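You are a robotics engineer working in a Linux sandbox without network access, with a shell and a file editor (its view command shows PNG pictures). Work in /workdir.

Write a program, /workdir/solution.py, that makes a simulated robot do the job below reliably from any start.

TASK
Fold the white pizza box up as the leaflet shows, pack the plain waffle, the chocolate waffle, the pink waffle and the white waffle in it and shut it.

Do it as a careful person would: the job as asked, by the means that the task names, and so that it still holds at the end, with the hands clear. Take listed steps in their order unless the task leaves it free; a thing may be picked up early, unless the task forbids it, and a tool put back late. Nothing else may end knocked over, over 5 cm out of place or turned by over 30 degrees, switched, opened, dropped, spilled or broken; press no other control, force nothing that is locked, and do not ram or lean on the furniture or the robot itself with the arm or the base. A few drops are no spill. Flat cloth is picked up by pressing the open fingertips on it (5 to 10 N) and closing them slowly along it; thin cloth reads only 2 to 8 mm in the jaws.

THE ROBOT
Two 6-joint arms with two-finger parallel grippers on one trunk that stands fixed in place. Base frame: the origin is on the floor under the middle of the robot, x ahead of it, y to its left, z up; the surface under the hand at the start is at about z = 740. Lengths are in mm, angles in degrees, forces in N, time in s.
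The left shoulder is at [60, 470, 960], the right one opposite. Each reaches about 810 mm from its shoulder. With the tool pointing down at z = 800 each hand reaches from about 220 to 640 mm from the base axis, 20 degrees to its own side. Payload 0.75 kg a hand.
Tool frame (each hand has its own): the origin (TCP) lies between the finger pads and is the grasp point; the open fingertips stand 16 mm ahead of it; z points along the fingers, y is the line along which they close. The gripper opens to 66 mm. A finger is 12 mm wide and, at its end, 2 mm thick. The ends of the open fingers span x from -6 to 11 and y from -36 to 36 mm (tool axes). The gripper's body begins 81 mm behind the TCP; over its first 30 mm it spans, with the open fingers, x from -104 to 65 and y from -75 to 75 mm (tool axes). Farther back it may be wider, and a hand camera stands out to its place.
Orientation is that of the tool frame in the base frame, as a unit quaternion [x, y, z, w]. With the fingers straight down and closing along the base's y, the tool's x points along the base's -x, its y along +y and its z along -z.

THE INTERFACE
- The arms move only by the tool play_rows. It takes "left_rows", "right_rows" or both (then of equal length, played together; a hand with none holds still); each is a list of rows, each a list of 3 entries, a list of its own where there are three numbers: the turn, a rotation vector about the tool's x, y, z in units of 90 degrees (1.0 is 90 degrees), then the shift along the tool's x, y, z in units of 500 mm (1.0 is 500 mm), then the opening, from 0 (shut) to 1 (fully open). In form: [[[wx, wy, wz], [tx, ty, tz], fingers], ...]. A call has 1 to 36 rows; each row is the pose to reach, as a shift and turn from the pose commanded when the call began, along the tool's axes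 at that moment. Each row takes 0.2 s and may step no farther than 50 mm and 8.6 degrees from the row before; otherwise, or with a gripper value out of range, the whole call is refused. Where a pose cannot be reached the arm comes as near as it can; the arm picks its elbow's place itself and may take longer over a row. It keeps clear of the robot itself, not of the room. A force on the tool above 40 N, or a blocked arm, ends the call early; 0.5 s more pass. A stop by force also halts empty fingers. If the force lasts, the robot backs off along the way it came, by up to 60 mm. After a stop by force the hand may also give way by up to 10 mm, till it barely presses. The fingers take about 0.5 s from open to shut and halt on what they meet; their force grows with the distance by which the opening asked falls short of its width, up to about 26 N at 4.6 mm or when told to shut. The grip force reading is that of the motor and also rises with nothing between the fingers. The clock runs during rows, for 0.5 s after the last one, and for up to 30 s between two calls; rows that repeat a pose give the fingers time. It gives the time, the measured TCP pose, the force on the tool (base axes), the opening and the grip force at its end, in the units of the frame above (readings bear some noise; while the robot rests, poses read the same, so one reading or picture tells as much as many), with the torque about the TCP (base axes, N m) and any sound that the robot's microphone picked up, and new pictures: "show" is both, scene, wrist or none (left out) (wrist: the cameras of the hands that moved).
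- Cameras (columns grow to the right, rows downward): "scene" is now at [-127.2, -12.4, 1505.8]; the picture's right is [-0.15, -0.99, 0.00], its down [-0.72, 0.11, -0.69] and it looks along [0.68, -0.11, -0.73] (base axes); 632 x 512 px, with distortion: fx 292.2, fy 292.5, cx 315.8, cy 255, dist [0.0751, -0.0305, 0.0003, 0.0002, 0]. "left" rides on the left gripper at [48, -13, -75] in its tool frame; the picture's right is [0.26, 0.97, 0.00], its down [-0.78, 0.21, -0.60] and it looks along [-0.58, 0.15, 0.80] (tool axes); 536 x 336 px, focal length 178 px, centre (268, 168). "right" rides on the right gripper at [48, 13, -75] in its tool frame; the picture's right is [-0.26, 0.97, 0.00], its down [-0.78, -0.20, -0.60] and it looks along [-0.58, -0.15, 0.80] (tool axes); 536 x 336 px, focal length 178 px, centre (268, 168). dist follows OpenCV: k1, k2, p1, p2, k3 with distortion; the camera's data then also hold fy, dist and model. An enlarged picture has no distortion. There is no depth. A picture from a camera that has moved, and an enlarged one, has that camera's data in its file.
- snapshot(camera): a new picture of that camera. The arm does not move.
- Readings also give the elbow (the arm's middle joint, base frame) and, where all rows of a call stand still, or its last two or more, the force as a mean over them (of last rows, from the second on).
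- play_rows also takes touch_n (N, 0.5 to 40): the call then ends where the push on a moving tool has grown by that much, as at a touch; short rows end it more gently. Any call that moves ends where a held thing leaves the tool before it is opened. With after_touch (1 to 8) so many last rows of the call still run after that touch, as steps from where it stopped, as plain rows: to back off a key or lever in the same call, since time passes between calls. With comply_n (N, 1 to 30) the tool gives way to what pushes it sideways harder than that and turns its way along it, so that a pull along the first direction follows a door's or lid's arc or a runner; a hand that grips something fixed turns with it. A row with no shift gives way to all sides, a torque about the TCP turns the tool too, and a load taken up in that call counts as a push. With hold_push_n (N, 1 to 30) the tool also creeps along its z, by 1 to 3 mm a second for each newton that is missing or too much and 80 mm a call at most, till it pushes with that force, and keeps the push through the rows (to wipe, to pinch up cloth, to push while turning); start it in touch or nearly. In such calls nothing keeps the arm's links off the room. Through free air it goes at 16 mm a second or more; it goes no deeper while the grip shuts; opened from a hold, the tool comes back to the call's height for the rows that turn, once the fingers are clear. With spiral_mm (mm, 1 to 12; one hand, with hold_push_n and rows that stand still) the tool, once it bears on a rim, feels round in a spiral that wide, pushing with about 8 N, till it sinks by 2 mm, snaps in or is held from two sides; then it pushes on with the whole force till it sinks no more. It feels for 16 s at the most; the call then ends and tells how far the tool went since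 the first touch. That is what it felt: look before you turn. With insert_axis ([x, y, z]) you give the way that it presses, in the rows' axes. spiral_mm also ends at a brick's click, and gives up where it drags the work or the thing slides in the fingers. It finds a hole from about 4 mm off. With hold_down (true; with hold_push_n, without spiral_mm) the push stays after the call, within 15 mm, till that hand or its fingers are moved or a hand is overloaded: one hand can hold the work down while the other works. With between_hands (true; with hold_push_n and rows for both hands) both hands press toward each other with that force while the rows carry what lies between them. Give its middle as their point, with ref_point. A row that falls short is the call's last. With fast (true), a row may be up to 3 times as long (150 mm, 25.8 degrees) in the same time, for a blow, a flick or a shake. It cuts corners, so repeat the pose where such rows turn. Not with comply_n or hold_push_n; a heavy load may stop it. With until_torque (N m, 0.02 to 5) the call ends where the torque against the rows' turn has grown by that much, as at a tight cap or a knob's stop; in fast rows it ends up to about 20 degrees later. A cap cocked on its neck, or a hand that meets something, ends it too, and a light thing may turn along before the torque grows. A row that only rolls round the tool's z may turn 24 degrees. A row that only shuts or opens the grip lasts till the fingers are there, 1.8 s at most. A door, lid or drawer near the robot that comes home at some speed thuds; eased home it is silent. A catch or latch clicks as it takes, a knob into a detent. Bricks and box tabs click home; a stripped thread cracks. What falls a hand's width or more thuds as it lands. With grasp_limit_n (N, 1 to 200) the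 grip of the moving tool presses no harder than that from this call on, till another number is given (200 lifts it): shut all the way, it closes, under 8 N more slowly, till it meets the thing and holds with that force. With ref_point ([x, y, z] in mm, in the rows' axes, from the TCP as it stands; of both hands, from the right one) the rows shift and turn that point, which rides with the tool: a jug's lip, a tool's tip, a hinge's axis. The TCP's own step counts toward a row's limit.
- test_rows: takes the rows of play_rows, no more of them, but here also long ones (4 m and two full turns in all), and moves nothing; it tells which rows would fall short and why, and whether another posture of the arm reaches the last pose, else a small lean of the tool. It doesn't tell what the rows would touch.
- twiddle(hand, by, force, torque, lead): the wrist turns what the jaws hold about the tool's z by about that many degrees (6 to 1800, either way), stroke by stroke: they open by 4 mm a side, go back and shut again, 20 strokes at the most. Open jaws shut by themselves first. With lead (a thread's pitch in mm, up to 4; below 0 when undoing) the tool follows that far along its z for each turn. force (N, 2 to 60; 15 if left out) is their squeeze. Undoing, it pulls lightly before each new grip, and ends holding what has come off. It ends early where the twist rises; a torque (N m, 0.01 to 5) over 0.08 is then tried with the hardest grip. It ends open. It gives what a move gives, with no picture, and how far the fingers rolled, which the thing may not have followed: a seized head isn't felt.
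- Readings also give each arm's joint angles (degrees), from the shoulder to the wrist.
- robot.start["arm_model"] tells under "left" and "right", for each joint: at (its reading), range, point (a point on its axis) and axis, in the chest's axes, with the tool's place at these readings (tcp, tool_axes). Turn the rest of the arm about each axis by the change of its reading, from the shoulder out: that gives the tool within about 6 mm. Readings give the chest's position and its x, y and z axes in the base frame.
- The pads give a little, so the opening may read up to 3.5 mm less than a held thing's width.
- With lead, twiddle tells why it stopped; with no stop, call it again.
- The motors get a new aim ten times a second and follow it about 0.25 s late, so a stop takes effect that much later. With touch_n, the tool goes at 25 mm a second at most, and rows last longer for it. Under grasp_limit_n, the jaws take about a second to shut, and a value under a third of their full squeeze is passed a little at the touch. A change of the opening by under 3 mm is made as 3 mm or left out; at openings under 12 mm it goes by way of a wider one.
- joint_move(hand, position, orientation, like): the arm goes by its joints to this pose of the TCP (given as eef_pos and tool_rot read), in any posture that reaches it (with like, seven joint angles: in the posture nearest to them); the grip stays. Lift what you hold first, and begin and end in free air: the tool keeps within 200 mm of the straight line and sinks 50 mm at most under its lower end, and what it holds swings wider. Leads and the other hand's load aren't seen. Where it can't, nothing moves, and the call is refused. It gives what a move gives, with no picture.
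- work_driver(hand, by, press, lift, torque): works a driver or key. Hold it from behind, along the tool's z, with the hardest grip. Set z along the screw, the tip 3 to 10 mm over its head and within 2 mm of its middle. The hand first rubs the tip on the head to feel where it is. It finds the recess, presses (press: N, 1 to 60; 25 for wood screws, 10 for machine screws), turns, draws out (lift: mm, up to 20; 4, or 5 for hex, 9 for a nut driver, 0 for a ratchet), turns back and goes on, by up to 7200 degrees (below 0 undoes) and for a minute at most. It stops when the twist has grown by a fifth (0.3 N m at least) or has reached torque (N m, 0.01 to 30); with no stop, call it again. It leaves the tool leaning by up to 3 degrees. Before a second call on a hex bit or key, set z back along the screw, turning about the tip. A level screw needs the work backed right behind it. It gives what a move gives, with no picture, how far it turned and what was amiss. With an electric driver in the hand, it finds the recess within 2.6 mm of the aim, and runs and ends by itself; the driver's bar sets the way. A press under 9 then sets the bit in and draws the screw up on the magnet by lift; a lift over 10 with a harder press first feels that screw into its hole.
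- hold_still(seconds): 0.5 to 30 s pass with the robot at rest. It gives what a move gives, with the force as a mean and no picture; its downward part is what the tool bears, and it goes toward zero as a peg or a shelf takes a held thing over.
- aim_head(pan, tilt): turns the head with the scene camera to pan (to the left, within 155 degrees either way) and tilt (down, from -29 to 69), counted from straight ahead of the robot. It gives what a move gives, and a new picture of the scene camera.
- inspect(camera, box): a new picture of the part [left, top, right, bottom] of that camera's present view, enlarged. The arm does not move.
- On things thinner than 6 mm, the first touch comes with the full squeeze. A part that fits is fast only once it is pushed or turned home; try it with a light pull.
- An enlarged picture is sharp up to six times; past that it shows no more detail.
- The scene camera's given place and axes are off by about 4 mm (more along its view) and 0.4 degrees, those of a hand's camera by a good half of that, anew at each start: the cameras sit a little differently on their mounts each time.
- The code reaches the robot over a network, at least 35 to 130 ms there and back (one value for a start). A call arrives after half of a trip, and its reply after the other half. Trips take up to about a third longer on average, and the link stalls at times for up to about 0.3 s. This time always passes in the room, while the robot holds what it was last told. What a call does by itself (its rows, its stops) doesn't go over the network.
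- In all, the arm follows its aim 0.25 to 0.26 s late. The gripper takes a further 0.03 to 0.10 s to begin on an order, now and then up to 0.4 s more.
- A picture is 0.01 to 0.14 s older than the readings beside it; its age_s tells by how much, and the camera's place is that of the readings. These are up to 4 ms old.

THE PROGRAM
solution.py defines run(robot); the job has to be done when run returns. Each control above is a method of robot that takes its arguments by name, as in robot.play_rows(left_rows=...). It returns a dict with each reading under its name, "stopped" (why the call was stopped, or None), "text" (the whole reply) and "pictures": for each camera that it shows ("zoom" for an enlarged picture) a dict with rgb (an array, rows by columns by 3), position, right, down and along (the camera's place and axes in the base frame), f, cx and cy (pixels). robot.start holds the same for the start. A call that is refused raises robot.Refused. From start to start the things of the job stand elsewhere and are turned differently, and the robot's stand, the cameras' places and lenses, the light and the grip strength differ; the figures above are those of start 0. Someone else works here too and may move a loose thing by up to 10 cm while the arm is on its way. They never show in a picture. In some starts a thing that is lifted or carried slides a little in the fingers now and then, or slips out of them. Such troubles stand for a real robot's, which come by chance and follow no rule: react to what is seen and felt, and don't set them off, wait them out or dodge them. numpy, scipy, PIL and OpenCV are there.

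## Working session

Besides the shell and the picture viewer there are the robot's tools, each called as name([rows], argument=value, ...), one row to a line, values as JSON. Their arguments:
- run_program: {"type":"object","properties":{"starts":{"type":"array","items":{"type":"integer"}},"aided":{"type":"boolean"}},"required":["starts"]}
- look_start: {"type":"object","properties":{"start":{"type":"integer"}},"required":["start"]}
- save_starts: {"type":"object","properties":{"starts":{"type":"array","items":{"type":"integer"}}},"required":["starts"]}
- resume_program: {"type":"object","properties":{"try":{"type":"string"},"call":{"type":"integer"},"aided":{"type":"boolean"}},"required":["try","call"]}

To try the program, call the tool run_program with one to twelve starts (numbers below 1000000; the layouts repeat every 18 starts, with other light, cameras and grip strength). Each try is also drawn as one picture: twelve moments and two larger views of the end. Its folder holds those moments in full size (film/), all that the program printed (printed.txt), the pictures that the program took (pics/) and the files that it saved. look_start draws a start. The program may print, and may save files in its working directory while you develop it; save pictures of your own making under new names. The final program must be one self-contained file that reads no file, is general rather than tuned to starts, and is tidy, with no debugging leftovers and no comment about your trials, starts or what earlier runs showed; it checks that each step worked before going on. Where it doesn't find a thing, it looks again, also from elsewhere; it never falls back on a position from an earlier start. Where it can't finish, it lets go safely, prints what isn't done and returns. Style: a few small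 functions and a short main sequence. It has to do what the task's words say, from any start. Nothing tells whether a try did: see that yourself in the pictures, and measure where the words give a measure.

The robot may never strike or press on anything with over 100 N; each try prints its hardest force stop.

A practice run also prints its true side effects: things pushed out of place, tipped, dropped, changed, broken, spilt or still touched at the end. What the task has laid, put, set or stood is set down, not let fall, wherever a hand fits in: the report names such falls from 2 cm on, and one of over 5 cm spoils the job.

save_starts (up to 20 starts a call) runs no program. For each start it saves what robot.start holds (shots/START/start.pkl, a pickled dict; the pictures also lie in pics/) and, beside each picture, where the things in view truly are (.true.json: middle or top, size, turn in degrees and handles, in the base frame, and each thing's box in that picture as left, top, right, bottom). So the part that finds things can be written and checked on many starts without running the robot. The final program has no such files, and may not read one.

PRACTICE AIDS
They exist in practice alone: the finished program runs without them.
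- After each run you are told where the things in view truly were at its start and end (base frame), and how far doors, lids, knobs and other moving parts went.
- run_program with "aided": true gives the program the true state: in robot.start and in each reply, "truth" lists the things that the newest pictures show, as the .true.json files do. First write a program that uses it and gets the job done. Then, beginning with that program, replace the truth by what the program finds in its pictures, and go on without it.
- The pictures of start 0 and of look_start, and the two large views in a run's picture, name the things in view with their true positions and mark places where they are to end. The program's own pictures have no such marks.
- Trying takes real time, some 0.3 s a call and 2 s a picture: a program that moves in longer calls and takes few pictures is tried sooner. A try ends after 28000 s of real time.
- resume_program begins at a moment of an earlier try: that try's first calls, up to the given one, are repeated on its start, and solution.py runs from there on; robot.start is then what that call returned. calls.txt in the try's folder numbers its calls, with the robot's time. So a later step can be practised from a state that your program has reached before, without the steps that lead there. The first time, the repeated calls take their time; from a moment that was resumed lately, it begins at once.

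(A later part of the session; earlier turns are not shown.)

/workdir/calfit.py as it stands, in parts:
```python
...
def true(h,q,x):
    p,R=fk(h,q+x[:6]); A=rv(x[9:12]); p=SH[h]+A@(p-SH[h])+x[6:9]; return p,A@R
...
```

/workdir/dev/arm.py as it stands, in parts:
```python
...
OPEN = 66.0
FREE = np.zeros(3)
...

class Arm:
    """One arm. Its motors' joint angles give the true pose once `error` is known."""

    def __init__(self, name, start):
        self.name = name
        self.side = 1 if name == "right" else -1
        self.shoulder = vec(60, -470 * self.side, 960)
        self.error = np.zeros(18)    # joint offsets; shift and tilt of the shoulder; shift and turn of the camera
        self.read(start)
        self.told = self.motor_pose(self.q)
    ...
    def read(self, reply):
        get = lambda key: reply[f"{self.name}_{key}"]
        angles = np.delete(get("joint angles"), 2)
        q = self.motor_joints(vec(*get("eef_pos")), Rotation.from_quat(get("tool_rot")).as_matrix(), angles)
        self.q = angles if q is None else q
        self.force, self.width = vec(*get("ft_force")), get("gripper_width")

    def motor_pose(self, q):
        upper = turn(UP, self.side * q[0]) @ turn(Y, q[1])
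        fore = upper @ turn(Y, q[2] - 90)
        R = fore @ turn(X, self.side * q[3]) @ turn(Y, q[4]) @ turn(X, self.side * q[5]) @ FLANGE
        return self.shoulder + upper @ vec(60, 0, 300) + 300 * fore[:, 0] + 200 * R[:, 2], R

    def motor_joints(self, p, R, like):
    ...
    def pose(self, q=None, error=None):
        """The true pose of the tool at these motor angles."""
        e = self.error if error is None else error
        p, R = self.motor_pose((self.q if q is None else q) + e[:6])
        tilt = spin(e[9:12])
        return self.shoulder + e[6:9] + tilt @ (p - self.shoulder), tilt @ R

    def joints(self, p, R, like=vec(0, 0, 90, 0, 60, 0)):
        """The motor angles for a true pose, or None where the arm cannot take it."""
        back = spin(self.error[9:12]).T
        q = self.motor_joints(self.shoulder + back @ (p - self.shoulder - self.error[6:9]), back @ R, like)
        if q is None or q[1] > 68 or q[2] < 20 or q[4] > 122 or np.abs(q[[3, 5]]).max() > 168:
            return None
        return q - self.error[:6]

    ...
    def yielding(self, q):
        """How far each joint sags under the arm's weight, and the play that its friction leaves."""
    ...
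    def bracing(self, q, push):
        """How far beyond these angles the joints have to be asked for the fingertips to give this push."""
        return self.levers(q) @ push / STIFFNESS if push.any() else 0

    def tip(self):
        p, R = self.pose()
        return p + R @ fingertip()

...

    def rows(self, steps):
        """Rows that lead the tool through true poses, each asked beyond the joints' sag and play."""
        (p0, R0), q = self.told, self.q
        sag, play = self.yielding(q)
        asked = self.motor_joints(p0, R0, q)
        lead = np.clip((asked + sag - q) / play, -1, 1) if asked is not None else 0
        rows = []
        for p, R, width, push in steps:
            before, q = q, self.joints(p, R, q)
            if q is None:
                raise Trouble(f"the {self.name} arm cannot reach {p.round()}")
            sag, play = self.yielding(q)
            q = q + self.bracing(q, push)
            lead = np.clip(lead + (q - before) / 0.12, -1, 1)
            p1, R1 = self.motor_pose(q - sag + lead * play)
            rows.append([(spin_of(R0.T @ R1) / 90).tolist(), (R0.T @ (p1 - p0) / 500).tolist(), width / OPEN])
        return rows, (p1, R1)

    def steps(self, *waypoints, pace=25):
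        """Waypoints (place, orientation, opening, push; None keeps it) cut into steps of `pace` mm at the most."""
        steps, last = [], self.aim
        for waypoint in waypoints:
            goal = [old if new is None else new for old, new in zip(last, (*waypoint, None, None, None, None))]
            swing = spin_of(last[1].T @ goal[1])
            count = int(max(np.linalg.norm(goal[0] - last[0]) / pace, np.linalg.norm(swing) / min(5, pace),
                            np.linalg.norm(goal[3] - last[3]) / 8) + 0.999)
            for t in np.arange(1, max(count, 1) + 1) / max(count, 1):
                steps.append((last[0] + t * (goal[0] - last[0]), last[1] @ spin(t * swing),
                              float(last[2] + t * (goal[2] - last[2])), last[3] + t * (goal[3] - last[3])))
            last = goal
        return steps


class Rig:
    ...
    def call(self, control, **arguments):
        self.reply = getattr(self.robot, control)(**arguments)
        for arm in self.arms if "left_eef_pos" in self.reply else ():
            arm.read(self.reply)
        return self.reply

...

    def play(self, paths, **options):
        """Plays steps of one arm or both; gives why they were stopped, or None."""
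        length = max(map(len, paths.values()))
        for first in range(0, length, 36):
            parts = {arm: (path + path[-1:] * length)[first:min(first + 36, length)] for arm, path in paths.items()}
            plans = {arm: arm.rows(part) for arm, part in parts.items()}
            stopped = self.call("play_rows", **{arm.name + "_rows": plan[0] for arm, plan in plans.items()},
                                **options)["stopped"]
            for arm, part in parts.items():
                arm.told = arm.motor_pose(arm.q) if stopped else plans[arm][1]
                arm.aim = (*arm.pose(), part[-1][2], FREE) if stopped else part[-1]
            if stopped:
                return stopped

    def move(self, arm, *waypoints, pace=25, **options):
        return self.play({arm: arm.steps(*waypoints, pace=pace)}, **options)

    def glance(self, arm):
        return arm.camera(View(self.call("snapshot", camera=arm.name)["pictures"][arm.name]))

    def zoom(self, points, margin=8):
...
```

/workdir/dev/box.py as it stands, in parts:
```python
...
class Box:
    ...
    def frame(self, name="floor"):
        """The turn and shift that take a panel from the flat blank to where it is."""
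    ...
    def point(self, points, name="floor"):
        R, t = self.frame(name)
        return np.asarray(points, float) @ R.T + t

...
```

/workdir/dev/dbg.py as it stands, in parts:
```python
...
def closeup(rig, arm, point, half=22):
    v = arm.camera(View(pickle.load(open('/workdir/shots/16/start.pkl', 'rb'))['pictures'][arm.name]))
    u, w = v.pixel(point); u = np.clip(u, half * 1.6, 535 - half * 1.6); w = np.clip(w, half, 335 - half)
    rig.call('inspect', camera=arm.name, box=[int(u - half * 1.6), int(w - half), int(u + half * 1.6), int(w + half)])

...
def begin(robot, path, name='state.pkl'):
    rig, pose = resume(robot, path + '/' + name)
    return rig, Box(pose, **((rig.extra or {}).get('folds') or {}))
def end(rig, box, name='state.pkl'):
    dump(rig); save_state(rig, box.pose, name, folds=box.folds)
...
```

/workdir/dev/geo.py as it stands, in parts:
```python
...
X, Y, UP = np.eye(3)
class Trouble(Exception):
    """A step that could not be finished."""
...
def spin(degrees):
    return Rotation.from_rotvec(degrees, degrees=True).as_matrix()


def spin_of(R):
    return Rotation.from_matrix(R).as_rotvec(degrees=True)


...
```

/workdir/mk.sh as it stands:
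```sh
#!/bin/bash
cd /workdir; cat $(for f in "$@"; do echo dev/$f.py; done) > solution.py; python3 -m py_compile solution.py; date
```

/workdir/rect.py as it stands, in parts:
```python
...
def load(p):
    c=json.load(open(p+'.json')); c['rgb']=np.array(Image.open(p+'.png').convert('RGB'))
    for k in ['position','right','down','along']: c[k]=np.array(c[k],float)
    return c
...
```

```bash
cd /workdir && cat dev/moves.py dev/dbg.py dev/e17.py dev/e19.py
```

```text
# ---------------------------------------------------------------- holding, lifting and sweeping card

def press(rig, arm, force):
    """Pushes down with about this force."""
    rig.move(arm, (None, None, None, -0.4 * force * UP), pace=2)
    missing = force + 4 - arm.force[2]
    rig.move(arm, (None, None, None, -np.clip(0.4 * force + 0.8 * missing, 0.3 * force, 1.3 * force) * UP), pace=2)


def come_down(rig, arm, p, R, width, height=80):
    """Brings the hand over a pose and lowers it there, the last millimetres slowly."""
    rig.jump(arm, p + height * UP, R)
    rig.play({arm: arm.steps((p + (height - 5) * UP, R, width), (), (p + 8 * UP,), pace=14)})
    rig.move(arm, (p + UP,), (p,), pace=3)


def rise(rig, arm, height=80):
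    rig.move(arm, (None, None, None, FREE), (arm.aim[0] + 5 * UP,), (arm.aim[0] + height * UP,))


def pin(arm, box, name, spots, other):
    """The cost and the pose of pinning a panel to the table with shut fingertips, out of the other arm's way."""
    options = [approach(arm, box, [box.point((*spot, 0), name)], other=other) for spot in spots]
    return min(((cost + 4 * k, poses[0]) for k, (cost, poses) in enumerate(options)), key=lambda option: option[0])


def hold(rig, arm, pose, force=20):
    come_down(rig, arm, *pose, 0)
    press(rig, arm, force)


def tow(rig, box, name, goal):
    """Takes a standing wall between the fingers and draws the box over the table by it."""
    change = vec(*(goal - box.pose)[:2], wrap(goal[2] - box.pose[2]))
    count = int(max(np.abs(change * (1, 1, 3)).max() / 10, 1)) + 1
    stages = [Box(box.pose + change * t, **box.folds) for t in np.linspace(0, 1, count)]

    def poses(along, aside, finger, stages):
        for stage in stages:
            crease, out, up = stage.crease(name, along)
            yield crease + 36 * up, turn(out, aside) @ attitude(-up, finger * out)
    card, some = box.rims(), stages[::4] + stages[-1:]
    arm, *stance = easiest(product(rig.arms, (0, 30, -30), range(-40, 41, 10), (-1, 1)),
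                           lambda arm, *c: awkwardness(arm, list(poses(*c, some))) + 0.3 * abs(c[1]) + 0.2 * abs(c[0]))
    path = list(poses(*stance, stages))
    come_down(rig, arm, path[0][0] + 6 * box.crease(name)[1], path[0][1], 56)
    rig.move(arm, (*path[0], 0), (), (), (), grasp_limit_n=200)
    print('   grip', arm.width)
    if arm.width > 0.5 or True:
        rig.move(arm, *path, (), pace=10)
        box.pose = stages[-1].pose
    rig.move(arm, (None, None, 44), ())
    rise(rig, arm)


def lift(rig, box, name, places, length):
    """Breaks a flat panel's crease: one fingertip pins the crease, the other takes the edge up."""
    def hand(along, lean, finger, tilt, inset, width, clear=0):
        crease, out, _ = box.crease(name, along)
        R = turn(np.cross(out, UP), tilt) @ turn(out, lean) @ attitude(-UP, finger * out)
        return crease - inset * out + (CARD / 2 + clear + droop(R)) * UP - R @ fingertip(-finger, width), R
    card, wide, flat = box.rims(), min(length + 12, OPEN), -2.8
    arm, *stance = easiest(product(rig.arms, places, range(-30, 31, 5), (-1, 1)),
                           lambda arm, *c: abs(c[1]) + 3 * places.index(c[0])
                           + awkwardness(arm, [hand(*c, t, 5, wide) for t in (flat, 15, 30, 38, 46)], card))
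    come_down(rig, arm, *hand(*stance, flat, 5, wide), wide)
    for attempt in range(4):
        press(rig, arm, 20)
        rig.move(arm, (None, None, length - 8), *[()] * 4, grasp_limit_n=200)
        width = arm.width
        inset = 5 + (width - wide) / 2
        rig.move(arm, *[(*hand(*stance, t, inset, width), length - 8) for t in np.arange(flat + 4.9, 47, 4.9)], pace=45)
        held, width = arm.width > length - 6.5, arm.width
        print('   lift', name, 'w', width, held); rig.glance(arm); truth(rig)
        rig.move(arm, (*hand(*stance, 46, inset, width, 1), None, FREE), hand(*stance, 46, inset, width, 4), (),
                 (*hand(*stance, 46, inset + 3, wide, 8), wide), hand(*stance, 0, 5, wide, 12), pace=12)
        if held:
            rise(rig, arm)
            box.folds[name] = 20
            return
        rig.move(arm, hand(*stance, flat, 5, wide, 1), hand(*stance, flat, 5, wide), pace=3)
    raise Trouble(f"the {name} does not come off the table")


def carry(rig, arm, steps, most=6):
    """Leads the hand through steps against a springy load, pushing harder where it lags."""
    extra = FREE
    for first in range(1, len(steps) + 3, 3):
        part = [steps[min(k, len(steps) - 1)] for k in range(first, first + 3)]
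        if "force" in (rig.move(arm, *[(p, R, width, push + extra) for p, R, width, push in part], pace=12) or ""):
            rig.glance(arm); truth(rig)
            raise Trouble("the card jams")
        extra = capped(extra + 0.6 * arm.lacking(), most)
        if first % EVERY == 1: rig.glance(arm); truth(rig, f'{first + 2} lag {arm.lag().round()} w {arm.width:.0f}/{arm.aim[2]:.0f} F {arm.force.round()}')


EVERY = 99


def sweep(rig, box, name, places, angles, radii, spots, strength=1.0, dwell=0):
    """One hand pins the panel's neighbour, the other comes from behind the panel and carries it round its crease."""
    course = np.linspace(angles[0], angles[-1], int((angles[-1] - angles[0]) / 8) + 2)
    reach = np.interp(course, angles, radii)

    def option(arm, along):
        crease, out, up = box.crease(name, along)
        spokes = [c * out + s * up for c, s in zip(*polar(course))]
        fronts = [c * up - s * out for c, s in zip(*polar(course))]
        points = [crease + r * spoke - 3.5 * front for r, spoke, front in zip(reach, spokes, fronts)]
        level = lambda v: unit(v * (1, 1, 0) + 1e-3 * out)
        behind = [[10 * level(-front), level(spoke) * np.interp(angle, (30, 90), (25, 0)) * ("ear" in name)]
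                  for angle, spoke, front in zip(course, spokes, fronts)]
        cost, poses = approach(arm, box, points, behind)
        if cost == np.inf:
            return (cost,)
        more, pinning = pin(rig.other(arm), box, "lid" if PANELS[name][0] == "lid" else "floor", spots, bulk_along(arm, poses))
        return cost + more + 3 * places.index(along), arm, poses, fronts, pinning
    arm, poses, fronts, pinning = cheapest(option(*choice) for choice in product(rig.arms, places))
    other = rig.other(arm)
    print('   leans', [(np.degrees(np.arctan2(-R[:2, 2], -R[2, 2]))).round() for p, R in poses[::6]], poses[0][1][:, 0])
    hold(rig, other, pinning)
    come_down(rig, arm, *poses[0], 0)
    pushes = [front * strength * (1.3 * max(angle, 0) + 29) / r for front, angle, r in zip(fronts, course, reach)]
    carry(rig, arm, [(*pose, 0, push) for pose, push in zip(poses, pushes)])
    if dwell:
        rig.call("hold_still", seconds=dwell); rig.glance(arm); truth(rig, f'dwell F {arm.force}')
    rig.move(arm, *[(*pose, 0, FREE) for pose in poses[-2:len(poses) // 3:-2]], pace=12)
    rise(rig, arm)
    rise(rig, other)
    box.folds[name] = 0.6 * angles[-1] - 9


# steps; front, ledge, liner; the fingertip's place on the liner; lean of the hand; opening; outer finger's gap; push
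ROLL = np.array([(0, -9, 2, 20, 52, 40, 0, 0, 0), (2, -7, 2, 20, 42, 40, 0, 0, 0), (6, 10, 5, 26, 40, 40, 0, 0, 0.7),
                 (12, 40, 10, 38, 38, 35, 0, 0, 1.5), (17, 65, 13, 46, 37, 30, 0, 30, 2.5), (22, 80, 17, 58, 36, 25, 66, 20, 3.5),
                 (27, 86, 22, 75, 36, 18, 66, 8, 4.5), (33, 88, 40, 90, 37, 8, 66, 1, 7), (39, 89, 70, 90, 38, 0, 66, 0, 4),
                 (42, 90, 84, 90, 39, 0, 66, 0, 0)])


def roll_front(rig, box, test=None):
    """One finger carries the liner up and over; the other comes down outside the front wall; then both pinch."""
    course = np.column_stack([np.interp(np.arange(ROLL[-1, 0] + 1), ROLL[:, 0], part) for part in ROLL.T[1:]])

    def steps(aside, finger):
        for front, ledge, liner, reach, lean, widest, gap, push in course:
            stage = Box(box.pose, front=front, ledge=ledge, liner=liner)
            tip, inward = stage.point((0, -135.5 - reach, -1), "liner"), box.way(Y)
            R = turn(inward, aside) @ turn(box.way(X), lean) @ attitude(-UP, finger * inward)
            width = ((tip - box.point((0, -80.5, 0))) @ inward + gap) / polar(lean)[0]
            width = np.clip(width, 0, widest)
            tip[2] = max(tip[2], TABLE + CARD + droop(R))
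            yield tip - R @ fingertip(finger, width), R, width, push * stage.way(UP, "liner")
    card = box.rims()
    arm, *stance = easiest(product(rig.arms, range(-30, 31, 10), (-1, 1)),
                           lambda arm, *c: abs(c[0]) + awkwardness(arm, list(steps(*c))[::3]))
    path, other = list(steps(*stance)), rig.other(arm)
    cost, pinning = pin(other, box, "floor", [(0, 20), (0, 40), (0, 60)], bulk_along(arm, path[:-6]))
    print('   pin cost', cost)
    hold(rig, other, pinning)
    come_down(rig, arm, *path[0][:2], 0)
    carry(rig, arm, path, 8)
    rig.move(arm, (None, None, 0, FREE), (), (), (), grasp_limit_n=200)
    rig.glance(arm); truth(rig, f'pinch w {arm.width}')
    if test: test(arm)
    rig.move(arm, (None, None, 30), ())
    rig.glance(arm); truth(rig, f'open')
    rise(rig, arm)
    rise(rig, other)
    box.folds.update({"front": 90, "ledge": 90, "liner": 90, "left side": 90, "right side": 90})


import pickle
np.set_printoptions(precision=1, suppress=True, linewidth=200)
LOG = []; KNOWN = {}
_call = Rig.call
def _logged(self, control, **a):
    r = _call(self, control, **a)
    LOG.append((control, {m.name: (m.q, m.error.copy(), m.aim, m.told) for m in self.arms}, r))
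    if r.get('stopped'): print('   STOP', len(LOG), r['stopped'])
    for line in r.get('text','').split('\n'):
        if any(w in line for w in ('sound', 'click', 'thud', 'reach', 'heard', 'microphone')): print('   TEXT', len(LOG), line[:200])
    return r
Rig.call = _logged
SHORT = {'right side': 'Rs', 'left side': 'Ls', 'right front ear': 'RFe', 'left front ear': 'LFe', 'right back ear': 'RBe', 'left back ear': 'LBe', 'front wall': 'fw', 'wall top': 'top', 'inner wall': 'iw', 'back wall': 'bw', 'lid': 'lid', 'right lid wing': 'Rw', 'left lid wing': 'Lw', 'lid flap': 'flap'}
def truth(rig, tag=''):
    T = {t['name'].replace('white pizza box', '').strip(): t for t in rig.reply.get('truth', []) if 'pizza' in t['name']}
    now = {SHORT.get(k, k): round(t['now']) for k, t in T.items() if 'now' in t}
    changed = ' '.join(f'{k}={v}' for k, v in now.items() if KNOWN.get(k, 0) != v); KNOWN.update(now)
    b = T.get(''); where = b and (*[round(c) for c in b['centre']], round(b['yaw']), round(b['tilt']))
    print('   T', len(LOG), tag, changed, where if where != KNOWN.get('box') else ''); KNOWN['box'] = where or KNOWN.get('box')
    return T
def show(arm, tag='', pose=None):
    p, R = arm.pose()
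    B = np.eye(3) if pose is None else turn(UP, pose[2])
    print(f"   {tag} #{len(LOG)} {arm.name} err", B.T @ (p - arm.aim[0]), 'rot', B.T @ spin_of(R @ arm.aim[1].T), 'F', B.T @ arm.force, 'w', arm.width, 'q', arm.q.round())
def dump(rig, **extra):
    pickle.dump(LOG, open('log.pkl', 'wb'))
def save_state(rig, pose, name='state.pkl', **extra):
    print('STATE', name, 'at call', len(LOG) + getattr(rig, 'calls_before', 0))
    pickle.dump(dict(pose=pose, head=rig.head_error, scene=rig.scene.__dict__, arms=[(a.error, a.told, a.aim, a.mount) for a in rig.arms], calls=len(LOG) + getattr(rig, 'calls_before', 0), extra=extra), open(name, 'wb'))
def resume(robot, path):
    S = pickle.load(open('/workdir/runs/' + path, 'rb'))
    start = robot.start
    fake = pickle.load(open('/workdir/shots/16/start.pkl', 'rb'))
    class Fake: pass
    f = Fake(); f.start = fake
    rig = Rig(f); rig.robot = robot; rig.head_error = S['head']; rig.calls_before = S.get('calls', 42)
    if 'scene' in S: rig.scene.__dict__.update(S['scene'])
    else: rig.scene = View(pickle.load(open('/workdir/runs/' + path.replace('state', 'log'), 'rb'))[2][2]['pictures']['scene'])
    for a, s in zip(rig.arms, S['arms']):
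        a.error, a.told, a.aim, a.mount = s; a.aim = (*a.aim, FREE)[:4]
        if 'left_eef_pos' in start: a.read(start)
    if 'left_eef_pos' not in start: rig.call('hold_still', seconds=0.5)
    rig.extra = S.get('extra')
    return rig, S['pose']
def peek(rig, pose, tag='', at=(0, 0, 20), half=170):
    rig.zoom([placed(pose, np.add(at, (x, y, z))) for x in (-half, half) for y in (-half, half) for z in (0,)], 0)
    return truth(rig, tag)

def relook(rig, arm, pose):
    view = rig.glance(arm); hidden = fingers_in(view)
    for reach in (14, 7, 3):
        at, across = view.normals(*rim_at(pose)); found, ok = view.edges(at, across, reach)
        ok &= (sample(hidden, at) == 0) & (sample(hidden, found) == 0)
        fit = least_squares(lambda p: misses(view, placed(p, BLANK_RIM[0][ok]), found[ok], across[ok]), pose, loss="cauchy", f_scale=max(.5, reach / 5)); pose = fit.x
    print('   relook', pose, ok.sum(), np.median(np.abs(fit.fun)))
    return pose
def closeup(rig, arm, point, half=22):
    v = arm.camera(View(pickle.load(open('/workdir/shots/16/start.pkl', 'rb'))['pictures'][arm.name]))
    u, w = v.pixel(point); u = np.clip(u, half * 1.6, 535 - half * 1.6); w = np.clip(w, half, 335 - half)
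    rig.call('inspect', camera=arm.name, box=[int(u - half * 1.6), int(w - half), int(u + half * 1.6), int(w + half)])

LID_RIM = [part[(BLANK_RIM[0][:, 1] > 137) | (BLANK_RIM[0][:, 1] < -136) | ((np.abs(BLANK_RIM[0][:, 0]) < 90) & (np.abs(BLANK_RIM[0][:, 1]) < 80))] for part in BLANK_RIM]
NAMES = {'right side': 'right side', 'left side': 'left side', 'right front ear': 'right front ear', 'left front ear': 'left front ear', 'right back ear': 'right back ear', 'left back ear': 'left back ear', 'front wall': 'front', 'wall top': 'ledge', 'inner wall': 'liner', 'back wall': 'back', 'lid': 'lid', 'right lid wing': 'right wing', 'left lid wing': 'left wing', 'lid flap': 'flap'}
def sync(rig, box, tag=''):
    """box angles from the truth; pose from the truth plus the bias of the calibration"""
    for at, half in (((0, 0, 20), 140), ((0, 200, 20), 110)):
        T = peek(rig, box.pose, tag, at, half)
        for k, t in T.items():
            if k in NAMES: box.folds[NAMES[k]] = t['now']
        if '' in T: box.pose = vec(*T['']['centre'][:2], T['']['yaw']) + BIAS
        if box.folds['back'] + box.folds['flap'] + box.folds['left wing'] + box.folds['right wing'] < 3: break
BIAS = vec(5.9, 0.8, -0.3)
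def begin(robot, path, name='state.pkl'):
    rig, pose = resume(robot, path + '/' + name)
    return rig, Box(pose, **((rig.extra or {}).get('folds') or {}))
def end(rig, box, name='state.pkl'):
    dump(rig); save_state(rig, box.pose, name, folds=box.folds)
def follow(rig, arm, poses, every=0, **k):
    for i in range(0, len(poses), every or len(poses)):
        s = rig.move(arm, *poses[i:i + (every or len(poses))], **k)
        rig.glance(arm); truth(rig, f'F {arm.force} e {arm.pose()[0] - arm.aim[0]}')
        if s: return s

def folded(folds): return ' '.join(f"{''.join(w[0] for w in k.split()) if ' ' in k else k}={v:.0f}" for k,v in folds.items() if abs(v)>1.5)
def compare(rig, box, share):
    T = {t['name'].replace('white pizza box', '').strip(): t for t in rig.reply.get('truth', []) if 'pizza' in t['name']}
    off = {NAMES[k]: box.folds[NAMES[k]] - t['now'] for k, t in T.items() if k in NAMES}
    print(f'   LOOK {len(LOG) + getattr(rig, "calls_before", 0)} {share:.2f}', box.pose, folded(box.folds), '| off', (box.pose - (*T['']['centre'][:2], T['']['yaw'] % 360)) if '' in T else '', folded(off))


def side_up(rig, box, side, s, dwell):
    name = side + 'side'
    lift(rig, box, name, [0, 30, -30], 50.5); look(rig, box, **{name: range(0, 40, 4)})
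    sweep(rig, box, name, [45, -45], (5, 48, 90, 150), (53, 46, 43, 38), [(0, 30), (-s * 30, 30), (0, 65), (0, -30), (0, -65)], dwell=dwell)
    look(rig, box, **{name: range(20, 100, 4)})


def ears_in(rig, box, side, s):
    for ear, e in (('front ear', -1), ('back ear', 1)):
        sweep(rig, box, side + ear, [0], (-38, 90, 155), (49, 45, 44), [(0, -30 * e), (-s * 40, -30 * e), (0, -60 * e), (-s * 40, -60 * e)], 0.4)
        box.folds[side + 'side'] = 72
        look(rig, box, **{side + ear: range(0, 110, 5)})


def run(robot):
    rig, box = begin(robot, '009_start16')
    try:
        look(rig, box)
        side_up(rig, box, 'right ', 1, 0.5)
        tow(rig, box, 'right side', vec(385, 120, 180)); look(rig, box)
        side_up(rig, box, 'left ', -1, 10); end(rig, box, 's0.pkl')
        ears_in(rig, box, 'left ', -1)
        tow(rig, box, 'left side', vec(435, 120, 180)); look(rig, box)
        ears_in(rig, box, 'right ', 1)
        tow(rig, box, 'right side', vec(420, 120, 180)); look(rig, box)
        lift(rig, box, 'liner', [0], 48); look(rig, box); end(rig, box, 's1.pkl')
        global EVERY; EVERY = 3
        roll_front(rig, box); look(rig, box)
    finally:
        end(rig, box)


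def run(robot):
    rig, box = begin(robot, '036_start16', 's0.pkl')
    arm, other = rig.left, rig.right
    box.folds.update(front=90, ledge=58, liner=122)
    PLATFORM[0] = 205
    def see(tag): rig.glance(arm); truth(rig, f'{tag} w {arm.width} F {other.force} tip {box.frame()[0].T @ (other.tip() - box.frame()[1])}')
    def do(a, *w, **k):
        for n in range(4):
            stop = rig.move(a, *w, **k)
            if not stop or 'force' in stop: return stop
    def tabs():
        closeup(rig, arm, box.point((59, -72, 3)), 28); rig.zoom(box.point([(-30, -60, 0), (-90, -85, 10)]), 4)
    try:
        rig.glance(other); closeup(rig, other, box.point((59, -72, 3)), 28); closeup(rig, other, box.point((-59, -72, 3)), 28); tabs()
        do(other, (None, None, None, FREE)); rise(rig, other, 110)
        cost, poses = approach(other, box, [box.point((85, -74.5, 56.5))], other=bulk_along(arm, [arm.aim]))
        p, R = poses[0]
        do(other, (other.aim[0] - 60 * Y,)); rig.jump(other, p + 70 * UP - 130 * Y, R); do(other, (p + 50 * UP,), (p + 8 * UP,)); do(other, (p,), pace=3); see('on top')
        for f in (8, 16, 24):
            do(other, (p - f / 10 * UP, None, None, -f * UP), (), pace=2); see(f'push {f}')
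        tabs()
        for w in (13, 18, 24, 18, 13, 0):
            do(arm, (None, None, w), (), ()); do(other, (p - f / 10 * UP, None, None, -f * UP), (), pace=2); see(f'width {w}')
            if w in (24, 0): tabs()
        do(other, (p + 20 * UP, None, None, FREE), ()); see('off')
        do(arm, (None, None, 20), ()); see('20')
        do(arm, (None, None, 40), ()); see('40')
    finally:
        end(rig, box)
```

```bash
cd /workdir && cat dev/blank.py dev/calib.py lib.py dry.py; ls runs | tail -12; cat runs/041_start16/printed.txt | tail -40
```

```text
# ---------------------------------------------------------------- the flat blank

HALF_OUTLINE = [(42, -183.5), (44, -186.7), (74, -186.7), (76, -183.5), (101.5, -183.5), (104, -135.5), (104, -129),
                (108, -129), (110, -135.4), (145, -135.4), (155, -115.4), (155, -75.7), (157, -75.7), (157, 75.7),
                (155, 75.7), (155, 113), (145, 133), (110, 133), (102.4, 136), (110, 137), (120, 143), (132, 158),
                (144.5, 182), (144.5, 254), (102.4, 270), (102.4, 277.2), (97.5, 277.2), (86, 317.8)]
OUTLINE = np.array(HALF_OUTLINE + [(-x, y) for x, y in HALF_OUTLINE[::-1]])
SLOTS = [np.array([(a, -74.7), (a, -70), (b, -70), (b, -74.7)]) for a, b in ((41, 77), (-77, -41))]


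def rim(polygon, step=5.0):
    """Points along a polygon's longer edges, with the directions along the edge and out of the polygon."""
    points, along = [], []
    for a, b in zip(polygon, np.roll(polygon, -1, 0)):
        length = np.linalg.norm(b - a)
        for t in np.arange(2.5, length - 2.4, step) if length > 4.5 else ():
            points.append((*(a + (b - a) * t / length), CARD))
            along.append((*(b - a) / length, 0))
    return np.array(points), np.array(along), np.cross(along, UP)


BLANK_RIM = [np.concatenate(part) for part in zip(rim(OUTLINE), *(rim(slot, 3) for slot in SLOTS))]


def placed(pose, points):
    """Box-frame points in the base frame, for a pose (x, y, yaw) of the box."""
    return np.asarray(points, float) @ turn(UP, pose[2]).T + vec(pose[0], pose[1], TABLE)


def rim_at(pose, edge=BLANK_RIM):
    R = turn(UP, pose[2]).T
    return placed(pose, edge[0]), edge[1] @ R, edge[2] @ R


def rough_blank(view):
    """The best match of the blank's outline on the table, and how good it is."""
    cell = 3.0
    xs, ys = np.arange(-130, 1000, cell), np.arange(-560, 720, cell)
    blue = view.from_above(xs, ys, TABLE + CARD)[..., 2].astype(np.float32)
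    middle = blue[(xs > 260) & (xs < 580)][:, (ys > -200) & (ys < 380)]
    card = np.percentile(middle, 85)
    paleness = np.clip((blue / card - 0.72) / 0.2, 0, 1).astype(np.float32)
    best = (-1, None)
    for yaw in range(0, 360, 3):
        shape = np.zeros((240, 240), np.uint8)
        corners = OUTLINE @ turn(UP, yaw)[:2, :2].T / cell + 120
        cv2.fillPoly(shape, [np.round(corners[:, ::-1] * 16).astype(np.int32)], 1, shift=4)
        inside = (shape - cv2.erode(shape, np.ones((9, 9)))).astype(np.float32)
        outside = (cv2.dilate(shape, np.ones((9, 9))) - shape).astype(np.float32)
        score = cv2.matchTemplate(paleness, inside / inside.sum() - outside / outside.sum(), cv2.TM_CCORR)
        row, column = np.unravel_index(score.argmax(), score.shape)
        if score.max() > best[0]:
            best = (score.max(), vec(xs[row + 120], ys[column + 120], yaw))
    return best


def fit_rim(view, pose, edge=BLANK_RIM, reaches=(8, 4, 2, 2)):
    """The pose that lays an outline on the picture's edges, and the share of the outline that was met."""
    for reach in reaches:
        at, across = view.normals(*rim_at(pose, edge))
        found, ok = view.edges(at, across, reach)
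        fit = least_squares(lambda p: misses(view, placed(p, edge[0][ok]), found[ok], across[ok]), pose,
                            loss="cauchy", f_scale=max(0.5, reach / 5))
        pose = fit.x
    return pose, (np.abs(fit.fun) < 1.2).sum() / len(at)




# ---------------------------------------------------------------- measuring the robot against the blank

SIGHTS = [(-110, 120, 10, 0, 0), (110, 110, 25, 20, 45), (0, 150, 15, -30, -50),
          (-60, 100, 30, 35, -80), (70, 100, 25, -35, 80), (20, 130, 5, 0, 20)]
LIKELY_ERROR = np.r_[[3.0] * 6, [8.0] * 3, [0.4] * 3, [2.5] * 3, [0.3] * 3]


def park(rig, arm):
    place = vec(290, -400 * arm.side, 1010)
    if np.linalg.norm(arm.aim[0] - place) > 1:
        rig.jump(arm, place, leaning(15 * arm.side, 10))


def fingers_in(view):
    """Where the dark fingers hide the picture of a hand's camera."""
    dark = (cv2.GaussianBlur(view.rgb, (0, 0), 1).max(2) < 0.42 * np.percentile(view.rgb, 90)).astype(np.uint8)
    dark[:100] = 0
    return cv2.dilate(cv2.morphologyEx(dark, cv2.MORPH_OPEN, np.ones((7, 7))), np.ones((13, 13)))


def sighted_rim(view, pose, span):
    """The blank's edges as found by a camera that may be turned by `span` from its given axes."""
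    edge, hidden = rim_at(pose), fingers_in(view)
    at, across = view.normals(*edge)
    near = view.shows(at, -20)
    rays = (edge[0][near] - view.place) @ view.axes
    grid = np.stack(np.meshgrid(*[np.arange(-span, span + 0.1)] * 3), -1).reshape(-1, 3)
    turned = rays @ spin(grid)
    at = turned[..., :2] / np.maximum(turned[..., 2:], 1) * view.focal + view.centre
    light = gaussian_filter(view.light, 1.3)
    drop = np.clip(sample(light, at - 2.5 * across[near]) - sample(light, at + 2.5 * across[near]), -0.3, 0.3)
    nudge = np.r_[0, 0, 0, view.axes @ grid[(drop * view.shows(at) * (sample(hidden, at) == 0)).sum(1).argmax()]]
    for reach in (7, 4, 2.5, 2):
        at, across = view.nudged(nudge).normals(*edge)
        found, ok = view.edges(at, across, reach)
        ok &= sample(hidden, at) == 0
        seen = edge[0][ok], found[ok], across[ok]
        fit = least_squares(lambda n: np.r_[misses(view.nudged(n), *seen), n * ([0.03] * 3 + [0.1] * 3)], nudge,
                            loss="cauchy", f_scale=max(0.4, reach / 5))
        nudge = fit.x
    return seen, (np.abs(fit.fun) < 0.8).sum()


def fit_arm(arm, sights):
    """Sets the arm's error to what best explains its pictures; gives the share of edge points that agree."""
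    def residuals(error):
        return np.concatenate([misses(arm.camera(view, q, error), *seen) for view, q, seen in sights]
                              + [0.5 * error / LIKELY_ERROR])
    for scale in (3, 0.5):
        fit = least_squares(residuals, arm.error, loss="cauchy", f_scale=scale, x_scale=LIKELY_ERROR)
        arm.error = fit.x
    return np.mean(np.abs(fit.fun) < 0.8)


def calibrate(rig, arm, pose):
    middle, sights = placed(pose, (0, 66, 0)), []
    for aside, height, lean, swing, roll in SIGHTS:
        p = vec(middle[0] - 70, middle[1] + aside - 40 * arm.side, TABLE + height)
        R = leaning(bearing(p - arm.shoulder) + swing, lean, roll)
        while arm.joints(p, R) is None or arm.joints(p, R)[2] < 50:
            p[:2] += 20 * unit(arm.shoulder - p)[:2]
        rig.jump(arm, p, R)
        rig.call("hold_still", seconds=0.5)
        view = rig.glance(arm)
        seen, count = sighted_rim(view, pose, 7 if len(sights) < 2 else 3)
        if count > 60:
            sights.append((view, arm.q, seen))
            agreement = fit_arm(arm, sights)
            print('   sight', count, len(seen[0]), round(agreement, 2))
    park(rig, arm)
    return len(sights) >= 4 and agreement > 0.7


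def survey(rig):
    """Finds the blank in the scene camera and corrects that camera by the blank's known size."""
    rig.scene = View(rig.call("aim_head", pan=0.0, tilt=55.0)["pictures"]["scene"])
    score, pose = rough_blank(rig.scene)
    pose, _ = fit_rim(rig.scene, pose, reaches=(3, 2))
    view = rig.zoom(rim_at(pose)[0])
    pose, share = fit_rim(view, pose)
    at, across = view.normals(*rim_at(pose))
    found, ok = view.edges(at, across, 3)
    fit = least_squares(lambda v: np.r_[misses(view.nudged(v[3:]), placed(v[:3], BLANK_RIM[0][ok]), found[ok], across[ok]),
                                        v[3:] * ([0.25] * 3 + [3] * 3)], np.r_[pose, np.zeros(6)], loss="cauchy", f_scale=0.5)
    rig.head_error = fit.x[3:]
    print('survey', score, share, pose, fit.x, np.median(np.abs(fit.fun)))
    return fit.x[:3]
import pickle,json,sys,time,glob,os
from PIL import Image
for f in os.environ.get('MODS','geo cam blank arm calib box plan moves').split(): exec(open(f'/workdir/dev/{f}.py').read())
np.set_printoptions(precision=2,suppress=True,linewidth=200)
def sheet(ims,cols,out='/tmp/a.png'):
    h=max(i.shape[0] for i in ims); w=max(i.shape[1] for i in ims); W=np.zeros((h*-(-len(ims)//cols),w*cols,3),np.uint8)
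    for j,i in enumerate(ims): W[j//cols*h:j//cols*h+i.shape[0],j%cols*w:j%cols*w+i.shape[1]]=i
    Image.fromarray(W).save(out)
def pic(p):
    c=json.load(open(p+'.json')); c['rgb']=np.array(Image.open(p+'.png').convert('RGB')); return c
def truths(i):
    T={}
    for c in ['scene','left','right']:
        for t in json.load(open(f'/workdir/shots/{i}/pics/000_{c}.true.json'))['things']: T[t['name']]=t
    return T
def log(run): return pickle.load(open(glob.glob(f'/workdir/runs/{run}*/log.pkl')[0],'rb'))
def arms(i=16):
    s=pickle.load(open(f'/workdir/shots/{i}/start.pkl','rb')); return {h:Arm(h,s) for h in ('left','right')}
def trace(run, calls, hands=('left','right')):
    L=log(run); A=arms()
    for i in calls:
        c,S,r=L[i-1]
        if 'left_eef_pos' not in r: continue
        nxt=L[min(i,len(L)-1)][1]
        for h in hands:
            a=A[h]; a.error=S[h][1]; a.read(r); p,R=a.pose()
            print(i,c[:5],h,'tip',(p+R@fingertip()).round(1),'err',(p-nxt[h][2][0]).round(1),'F',a.force,'w',a.width,'q',a.q.round())
def overlay(view, box):
    im=view.rgb.copy()
    for p in outline(view,box)[2]: cv2.circle(im,tuple(np.round(p*8).astype(int)),6,(255,0,0),-1,cv2.LINE_AA,3)
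    return im
def folded(box): return ' '.join(f"{''.join(w[0] for w in k.split()) if ' ' in k else k}={v:.0f}" for k,v in box.folds.items() if abs(v)>.5)
# dry run of solution.py: planning only, the arms follow their aims perfectly
import pickle,sys,os,time
os.chdir('/tmp'); G={'__name__':'x'}; exec(open('/workdir/solution.py').read(),G); Rig=G['Rig']; np=G['np']
def land(arm,step):
    q=arm.joints(*step[:2],arm.q)
    if q is None: raise G['Trouble'](f'dry: {arm.name} cannot reach {step[0].round()}')
    arm.q,arm.aim,arm.width,arm.force=q,step,step[2]+3,-np.array(step[3])+[0,0,4]
def jump(self,arm,p,R): arm.q=arm.joints(p,R) if arm.joints(p,R) is not None else arm.q; land(arm,(p,R,arm.aim[2],G['FREE']))
def play(self,paths,**k):
    for arm,path in paths.items():
        for s in path:
            q=arm.q; land(arm,s)
            if abs(arm.q-q).max()>30 or arm.q[4]<8: print('   !! wrist',arm.name,s[0].round(),q.round(),arm.q.round())
Rig.jump,Rig.play=jump,play
Rig.glance=lambda *a:None; Rig.zoom=lambda *a:None; Rig.call=lambda s,*a,**k:{}
G['look']=lambda *a,**k:None; G['truth']=lambda *a:{}; G['dump']=G['save_state']=lambda *a,**k:None
class R: start=pickle.load(open('/workdir/shots/16/start.pkl','rb'))
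t=time.time(); G['run'](R()); print('dry ok',round(time.time()-t),'s')
030_start16
031_start16
032_start16
033_start16
034_start16
035_start16
036_start16
037_start16
038_start16
039_start16
040_start16
041_start16
   T 12 on top w 8.2 F [-3.5 -8.3  3.5] tip [ 84.4 -74.6  57.3] fw=90 iw=120 top=59 Rs=88 Ls=89 RBe=91 LBe=86 (413, 119, 742, -180, 0)
   T 14 push 8 w 8.2 F [ 0.   0.7 11. ] tip [ 84.6 -74.3  56. ]  
   T 16 push 16 w 8.2 F [ 0.4  2.2 19.6] tip [ 84.4 -73.6  55.2] top=60 bw=-1 
   T 18 push 24 w 8.2 F [ 2.2  2.6 26.7] tip [ 84.2 -72.   53.2]  
   T 23 width 13 w 13.3 F [-1.  -0.7 27.6] tip [ 84.2 -71.5  51.2] iw=106 top=70 bw=0 (414, 120, 742, -179, 0)
   T 26 width 18 w 18.4 F [ 1.1 -0.2 27.5] tip [ 84.2 -71.5  51.2]  
   T 29 width 24 w 24.1 F [ 1.7  1.4 26.7] tip [ 84.2 -71.5  51.1]  
   T 34 width 18 w 18.4 F [ 1.3  0.7 27.5] tip [ 84.1 -71.5  51.1]  
   T 37 width 13 w 13.3 F [ 1.5  1.3 26.9] tip [ 84.1 -71.5  51.1]  
   T 40 width 0 w 8.2 F [ 0.7 -1.5 27.4] tip [ 83.9 -71.2  50.9] iw=110 top=71 Ls=88 (413, 119, 742, 180, 0)
STATE state.pkl at call 375
Traceback (most recent call last):
  File "solution.py", line 1061, in run
    do(other, (p + 20 * UP, None, None, FREE), ()); see('off')
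    ~~^^^^^^^^^^^^^^^^^^^^^^^^^^^^^^^^^^^^^^^^^^^^
  File "solution.py", line 1045, in do
    stop = rig.move(a, *w, **k)
  File "solution.py", line 398, in move
    return self.play({arm: arm.steps(*waypoints, pace=pace)}, **options)
           ~~~~~~~~~^^^^^^^^^^^^^^^^^^^^^^^^^^^^^^^^^^^^^^^^^^^^^^^^^^^^
  File "solution.py", line 389, in play
    stopped = self.call("play_rows", **{arm.name + "_rows": plan[0] for arm, plan in plans.items()},
              ~~~~~~~~~^^^^^^^^^^^^^^^^^^^^^^^^^^^^^^^^^^^^^^^^^^^^^^^^^^^^^^^^^^^^^^^^^^^^^^^^^^^^^
  File "solution.py", line 952, in _logged
    r = _call(self, control, **a)
  File "solution.py", line 368, in call
    self.reply = getattr(self.robot, control)(**arguments)
                 ~~~~~~~~~~~~~~~~~~~~~~~~~~~~^^^^^^^^^^^^^
Refused: row 2 steps farther than a row can; nothing moved
```

View /workdir/start0/pics/000_scene.png

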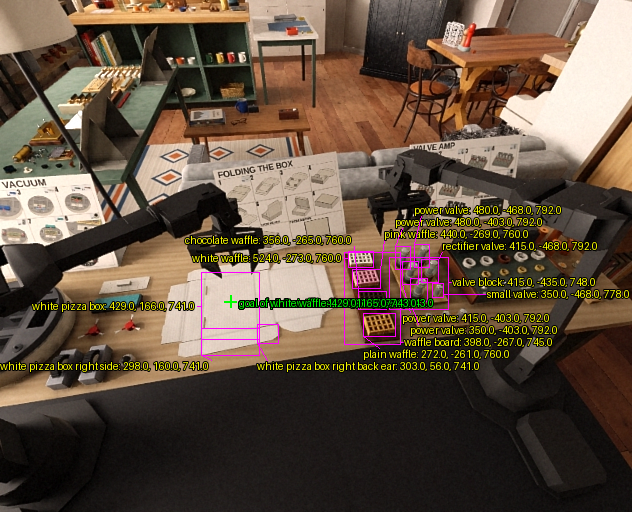

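```bash
cd /workdir && python3 - <<'E'
import json
T=json.load(open('shots/0/pics/000_scene.true.json'))
print({k:v for k,v in T.items() if k!='things'})
for t in T['things']:
    if 'pizza' in t['name'] or 'waffle' in t['name']: print(t)
E
python3 - <<'E'
import re
s=open('/workdir/dev/arm.py').read()
old=s[s.index('    def rows(self, steps):'):s.index('    def steps(self')]
new='''    def orders(self, steps):
        """The poses to ask of the motors for these true poses: each beyond the joints' sag and play."""
        q = self.q
        sag, play = self.yielding(q)
        asked = self.motor_joints(*self.told, q)
        lead = np.clip((asked + sag - q) / play, -1, 1) if asked is not None else 0
        orders = []
        for p, R, width, push in steps:
            before, q = q, self.joints(p, R, q)
            if q is None:
                raise Trouble(f"the {self.name} arm cannot reach {p.round()}")
            sag, play = self.yielding(q)
            q = q + self.bracing(q, push)
            lead = np.clip(lead + (q - before) / 0.12, -1, 1)
            orders.append((*self.motor_pose(q - sag + lead * play), width))
        return orders

    def rows(self, orders):
        p0, R0 = self.told
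        return [[(spin_of(R0.T @ R) / 90).tolist(), (R0.T @ (p - p0) / 500).tolist(), width / OPEN] for p, R, width in orders]

'''
s=s.replace(old,new)
old=s[s.index('    def play(self, paths'):s.index('    def move(self')]
new='''    def play(self, paths, **options):
        """Plays steps of one arm or both; gives why they were stopped, or None."""
        length = max(map(len, paths.values()))
        paths = {arm: (path + path[-1:] * length)[:length] for arm, path in paths.items()}
        orders = {arm: [(*arm.told, 0)] + arm.orders(path) for arm, path in paths.items()}
        cuts = [max(strides(*each[k:k + 2]) for each in orders.values()) for k in range(length)]
        ticks = [(k, (n + 1) / count) for k, count in enumerate(cuts) for n in range(count)]
        for first in range(0, len(ticks), 36):
            part = ticks[first:first + 36]
            asked = {arm: [between(*each[k:k + 2], t) for k, t in part] for arm, each in orders.items()}
            stopped = self.call("play_rows", **{arm.name + "_rows": arm.rows(each) for arm, each in asked.items()},
                                **options)["stopped"]
            for arm, path in paths.items():
                arm.told, arm.aim = asked[arm][-1][:2], path[part[-1][0]]
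            if stopped:
                for arm in self.arms:
                    arm.told, arm.aim = arm.motor_pose(arm.q), (*arm.pose(), arm.aim[2], FREE)
                return stopped

'''
s=s.replace(old,new)
s=s.replace('''class Arm:
''','''def strides(a, b):
    """How many rows it takes from one pose to another."""
    return int(max(np.linalg.norm(b[0] - a[0]) / 45, np.linalg.norm(spin_of(a[1].T @ b[1])) / 8)) + 1


def between(a, b, t):
    return a[0] + t * (b[0] - a[0]), a[1] @ spin(t * spin_of(a[1].T @ b[1])), b[2]


class Arm:
''')
open('/workdir/dev/arm.py','w').write(s)
E
cat > dev/e20.py <<'E'


def run(robot):
    rig, box = begin(robot, '041_start16', 'state.pkl')
    arm, other = rig.left, rig.right
    def see(tag):
        rig.glance(arm); T = {t['name'].replace('white pizza box', '').strip(): t for t in rig.reply.get('truth', [])}
        print('  ', tag, [T[k]['now'] for k in ('front wall', 'wall top', 'inner wall') if k in T], f'w {arm.width} F {other.force} tip {box.frame()[0].T @ (other.tip() - box.frame()[1])}')
    def do(a, *w, **k):
        for n in range(4):
            stop = rig.move(a, *w, **k)
            if not stop or 'force' in stop: return stop
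    def tabs():
        closeup(rig, arm, box.point((59, -72, 3)), 28)
    try:
        p = other.aim[0]
        see('start'); print(other.aim[3])
        do(arm, (None, None, 11), (), ()); see('11')
        for f in (27, 30, 33):
            if do(other, (None, None, None, -f * UP), (), pace=2): break
            see(f'push {f}')
        tabs()
        for w in (0, 12, 0, 12):
            do(arm, (None, None, w), (), ()); see(f'width {w}')
        tabs()
        do(other, (None, None, None, FREE), ()); see('free')
        do(other, (p + 20 * UP,), ()); see('off')
        do(arm, (None, None, 20), ()); see('20')
        do(arm, (None, None, 40), ()); see('40')
    finally:
        end(rig, box)
E
./mk.sh geo cam blank arm calib box look plan moves dbg e20
```

```text
{'time_s': 0.0}
{'name': 'white pizza box', 'centre': [429.0, 166.0, 741.0], 'size': [213.0, 158.0, 3.0], 'yaw': -177.0, 'tilt': 0, 'foot_top_z': [740.0, 743.0], 'box': [201, 272, 259, 339]}
{'name': 'plain waffle', 'centre': [272.0, -261.0, 760.0], 'size': [76.0, 52.0, 21.0], 'yaw': -90.0, 'tilt': 0, 'foot_top_z': [750.0, 771.0], 'box': [363, 313, 395, 336]}
{'name': 'white pizza box inside', 'top': [429.0, 165.0, 743.0], 'size': [186.0, 121.0], 'yaw': -177.0}
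{'name': 'chocolate waffle', 'centre': [356.0, -265.0, 760.0], 'size': [76.0, 52.0, 21.0], 'yaw': -97.0, 'tilt': 0, 'foot_top_z': [750.0, 771.0], 'box': [358, 291, 386, 309]}
{'name': 'pink waffle', 'centre': [440.0, -269.0, 760.0], 'size': [76.0, 52.0, 21.0], 'yaw': -91.0, 'tilt': 0, 'foot_top_z': [750.0, 771.0], 'box': [352, 269, 380, 288]}
{'name': 'white waffle', 'centre': [524.0, -273.0, 760.0], 'size': [76.0, 52.0, 21.0], 'yaw': -95.0, 'tilt': 0, 'foot_top_z': [750.0, 771.0], 'box': [348, 251, 373, 267]}
{'name': 'waffle board', 'centre': [398.0, -267.0, 745.0], 'size': [100.0, 340.0, 10.0], 'yaw': -93.0, 'tilt': 0, 'foot_top_z': [740.0, 750.0], 'box': [344, 252, 400, 344]}
{'name': 'white pizza box right back ear', 'centre': [303.0, 56.0, 741.0], 'handles': [[308.0, 35.0, 741.0]], 'moves': 'turns', 'axis': [-1.0, -0.05, 0.0], 'pivot': [301.0, 84.0, 741.0], 'now': 0.0, 'shut_open': [90.0, 0.0], 'box': [257, 324, 278, 343]}
{'name': 'white pizza box right side', 'centre': [298.0, 160.0, 741.0], 'moves': 'turns', 'axis': [-0.05, 1.0, 0.0], 'pivot': [323.0, 161.0, 741.0], 'now': 0.0, 'shut_open': [90.0, 0.0], 'box': [201, 328, 259, 355]}
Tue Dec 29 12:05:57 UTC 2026
```

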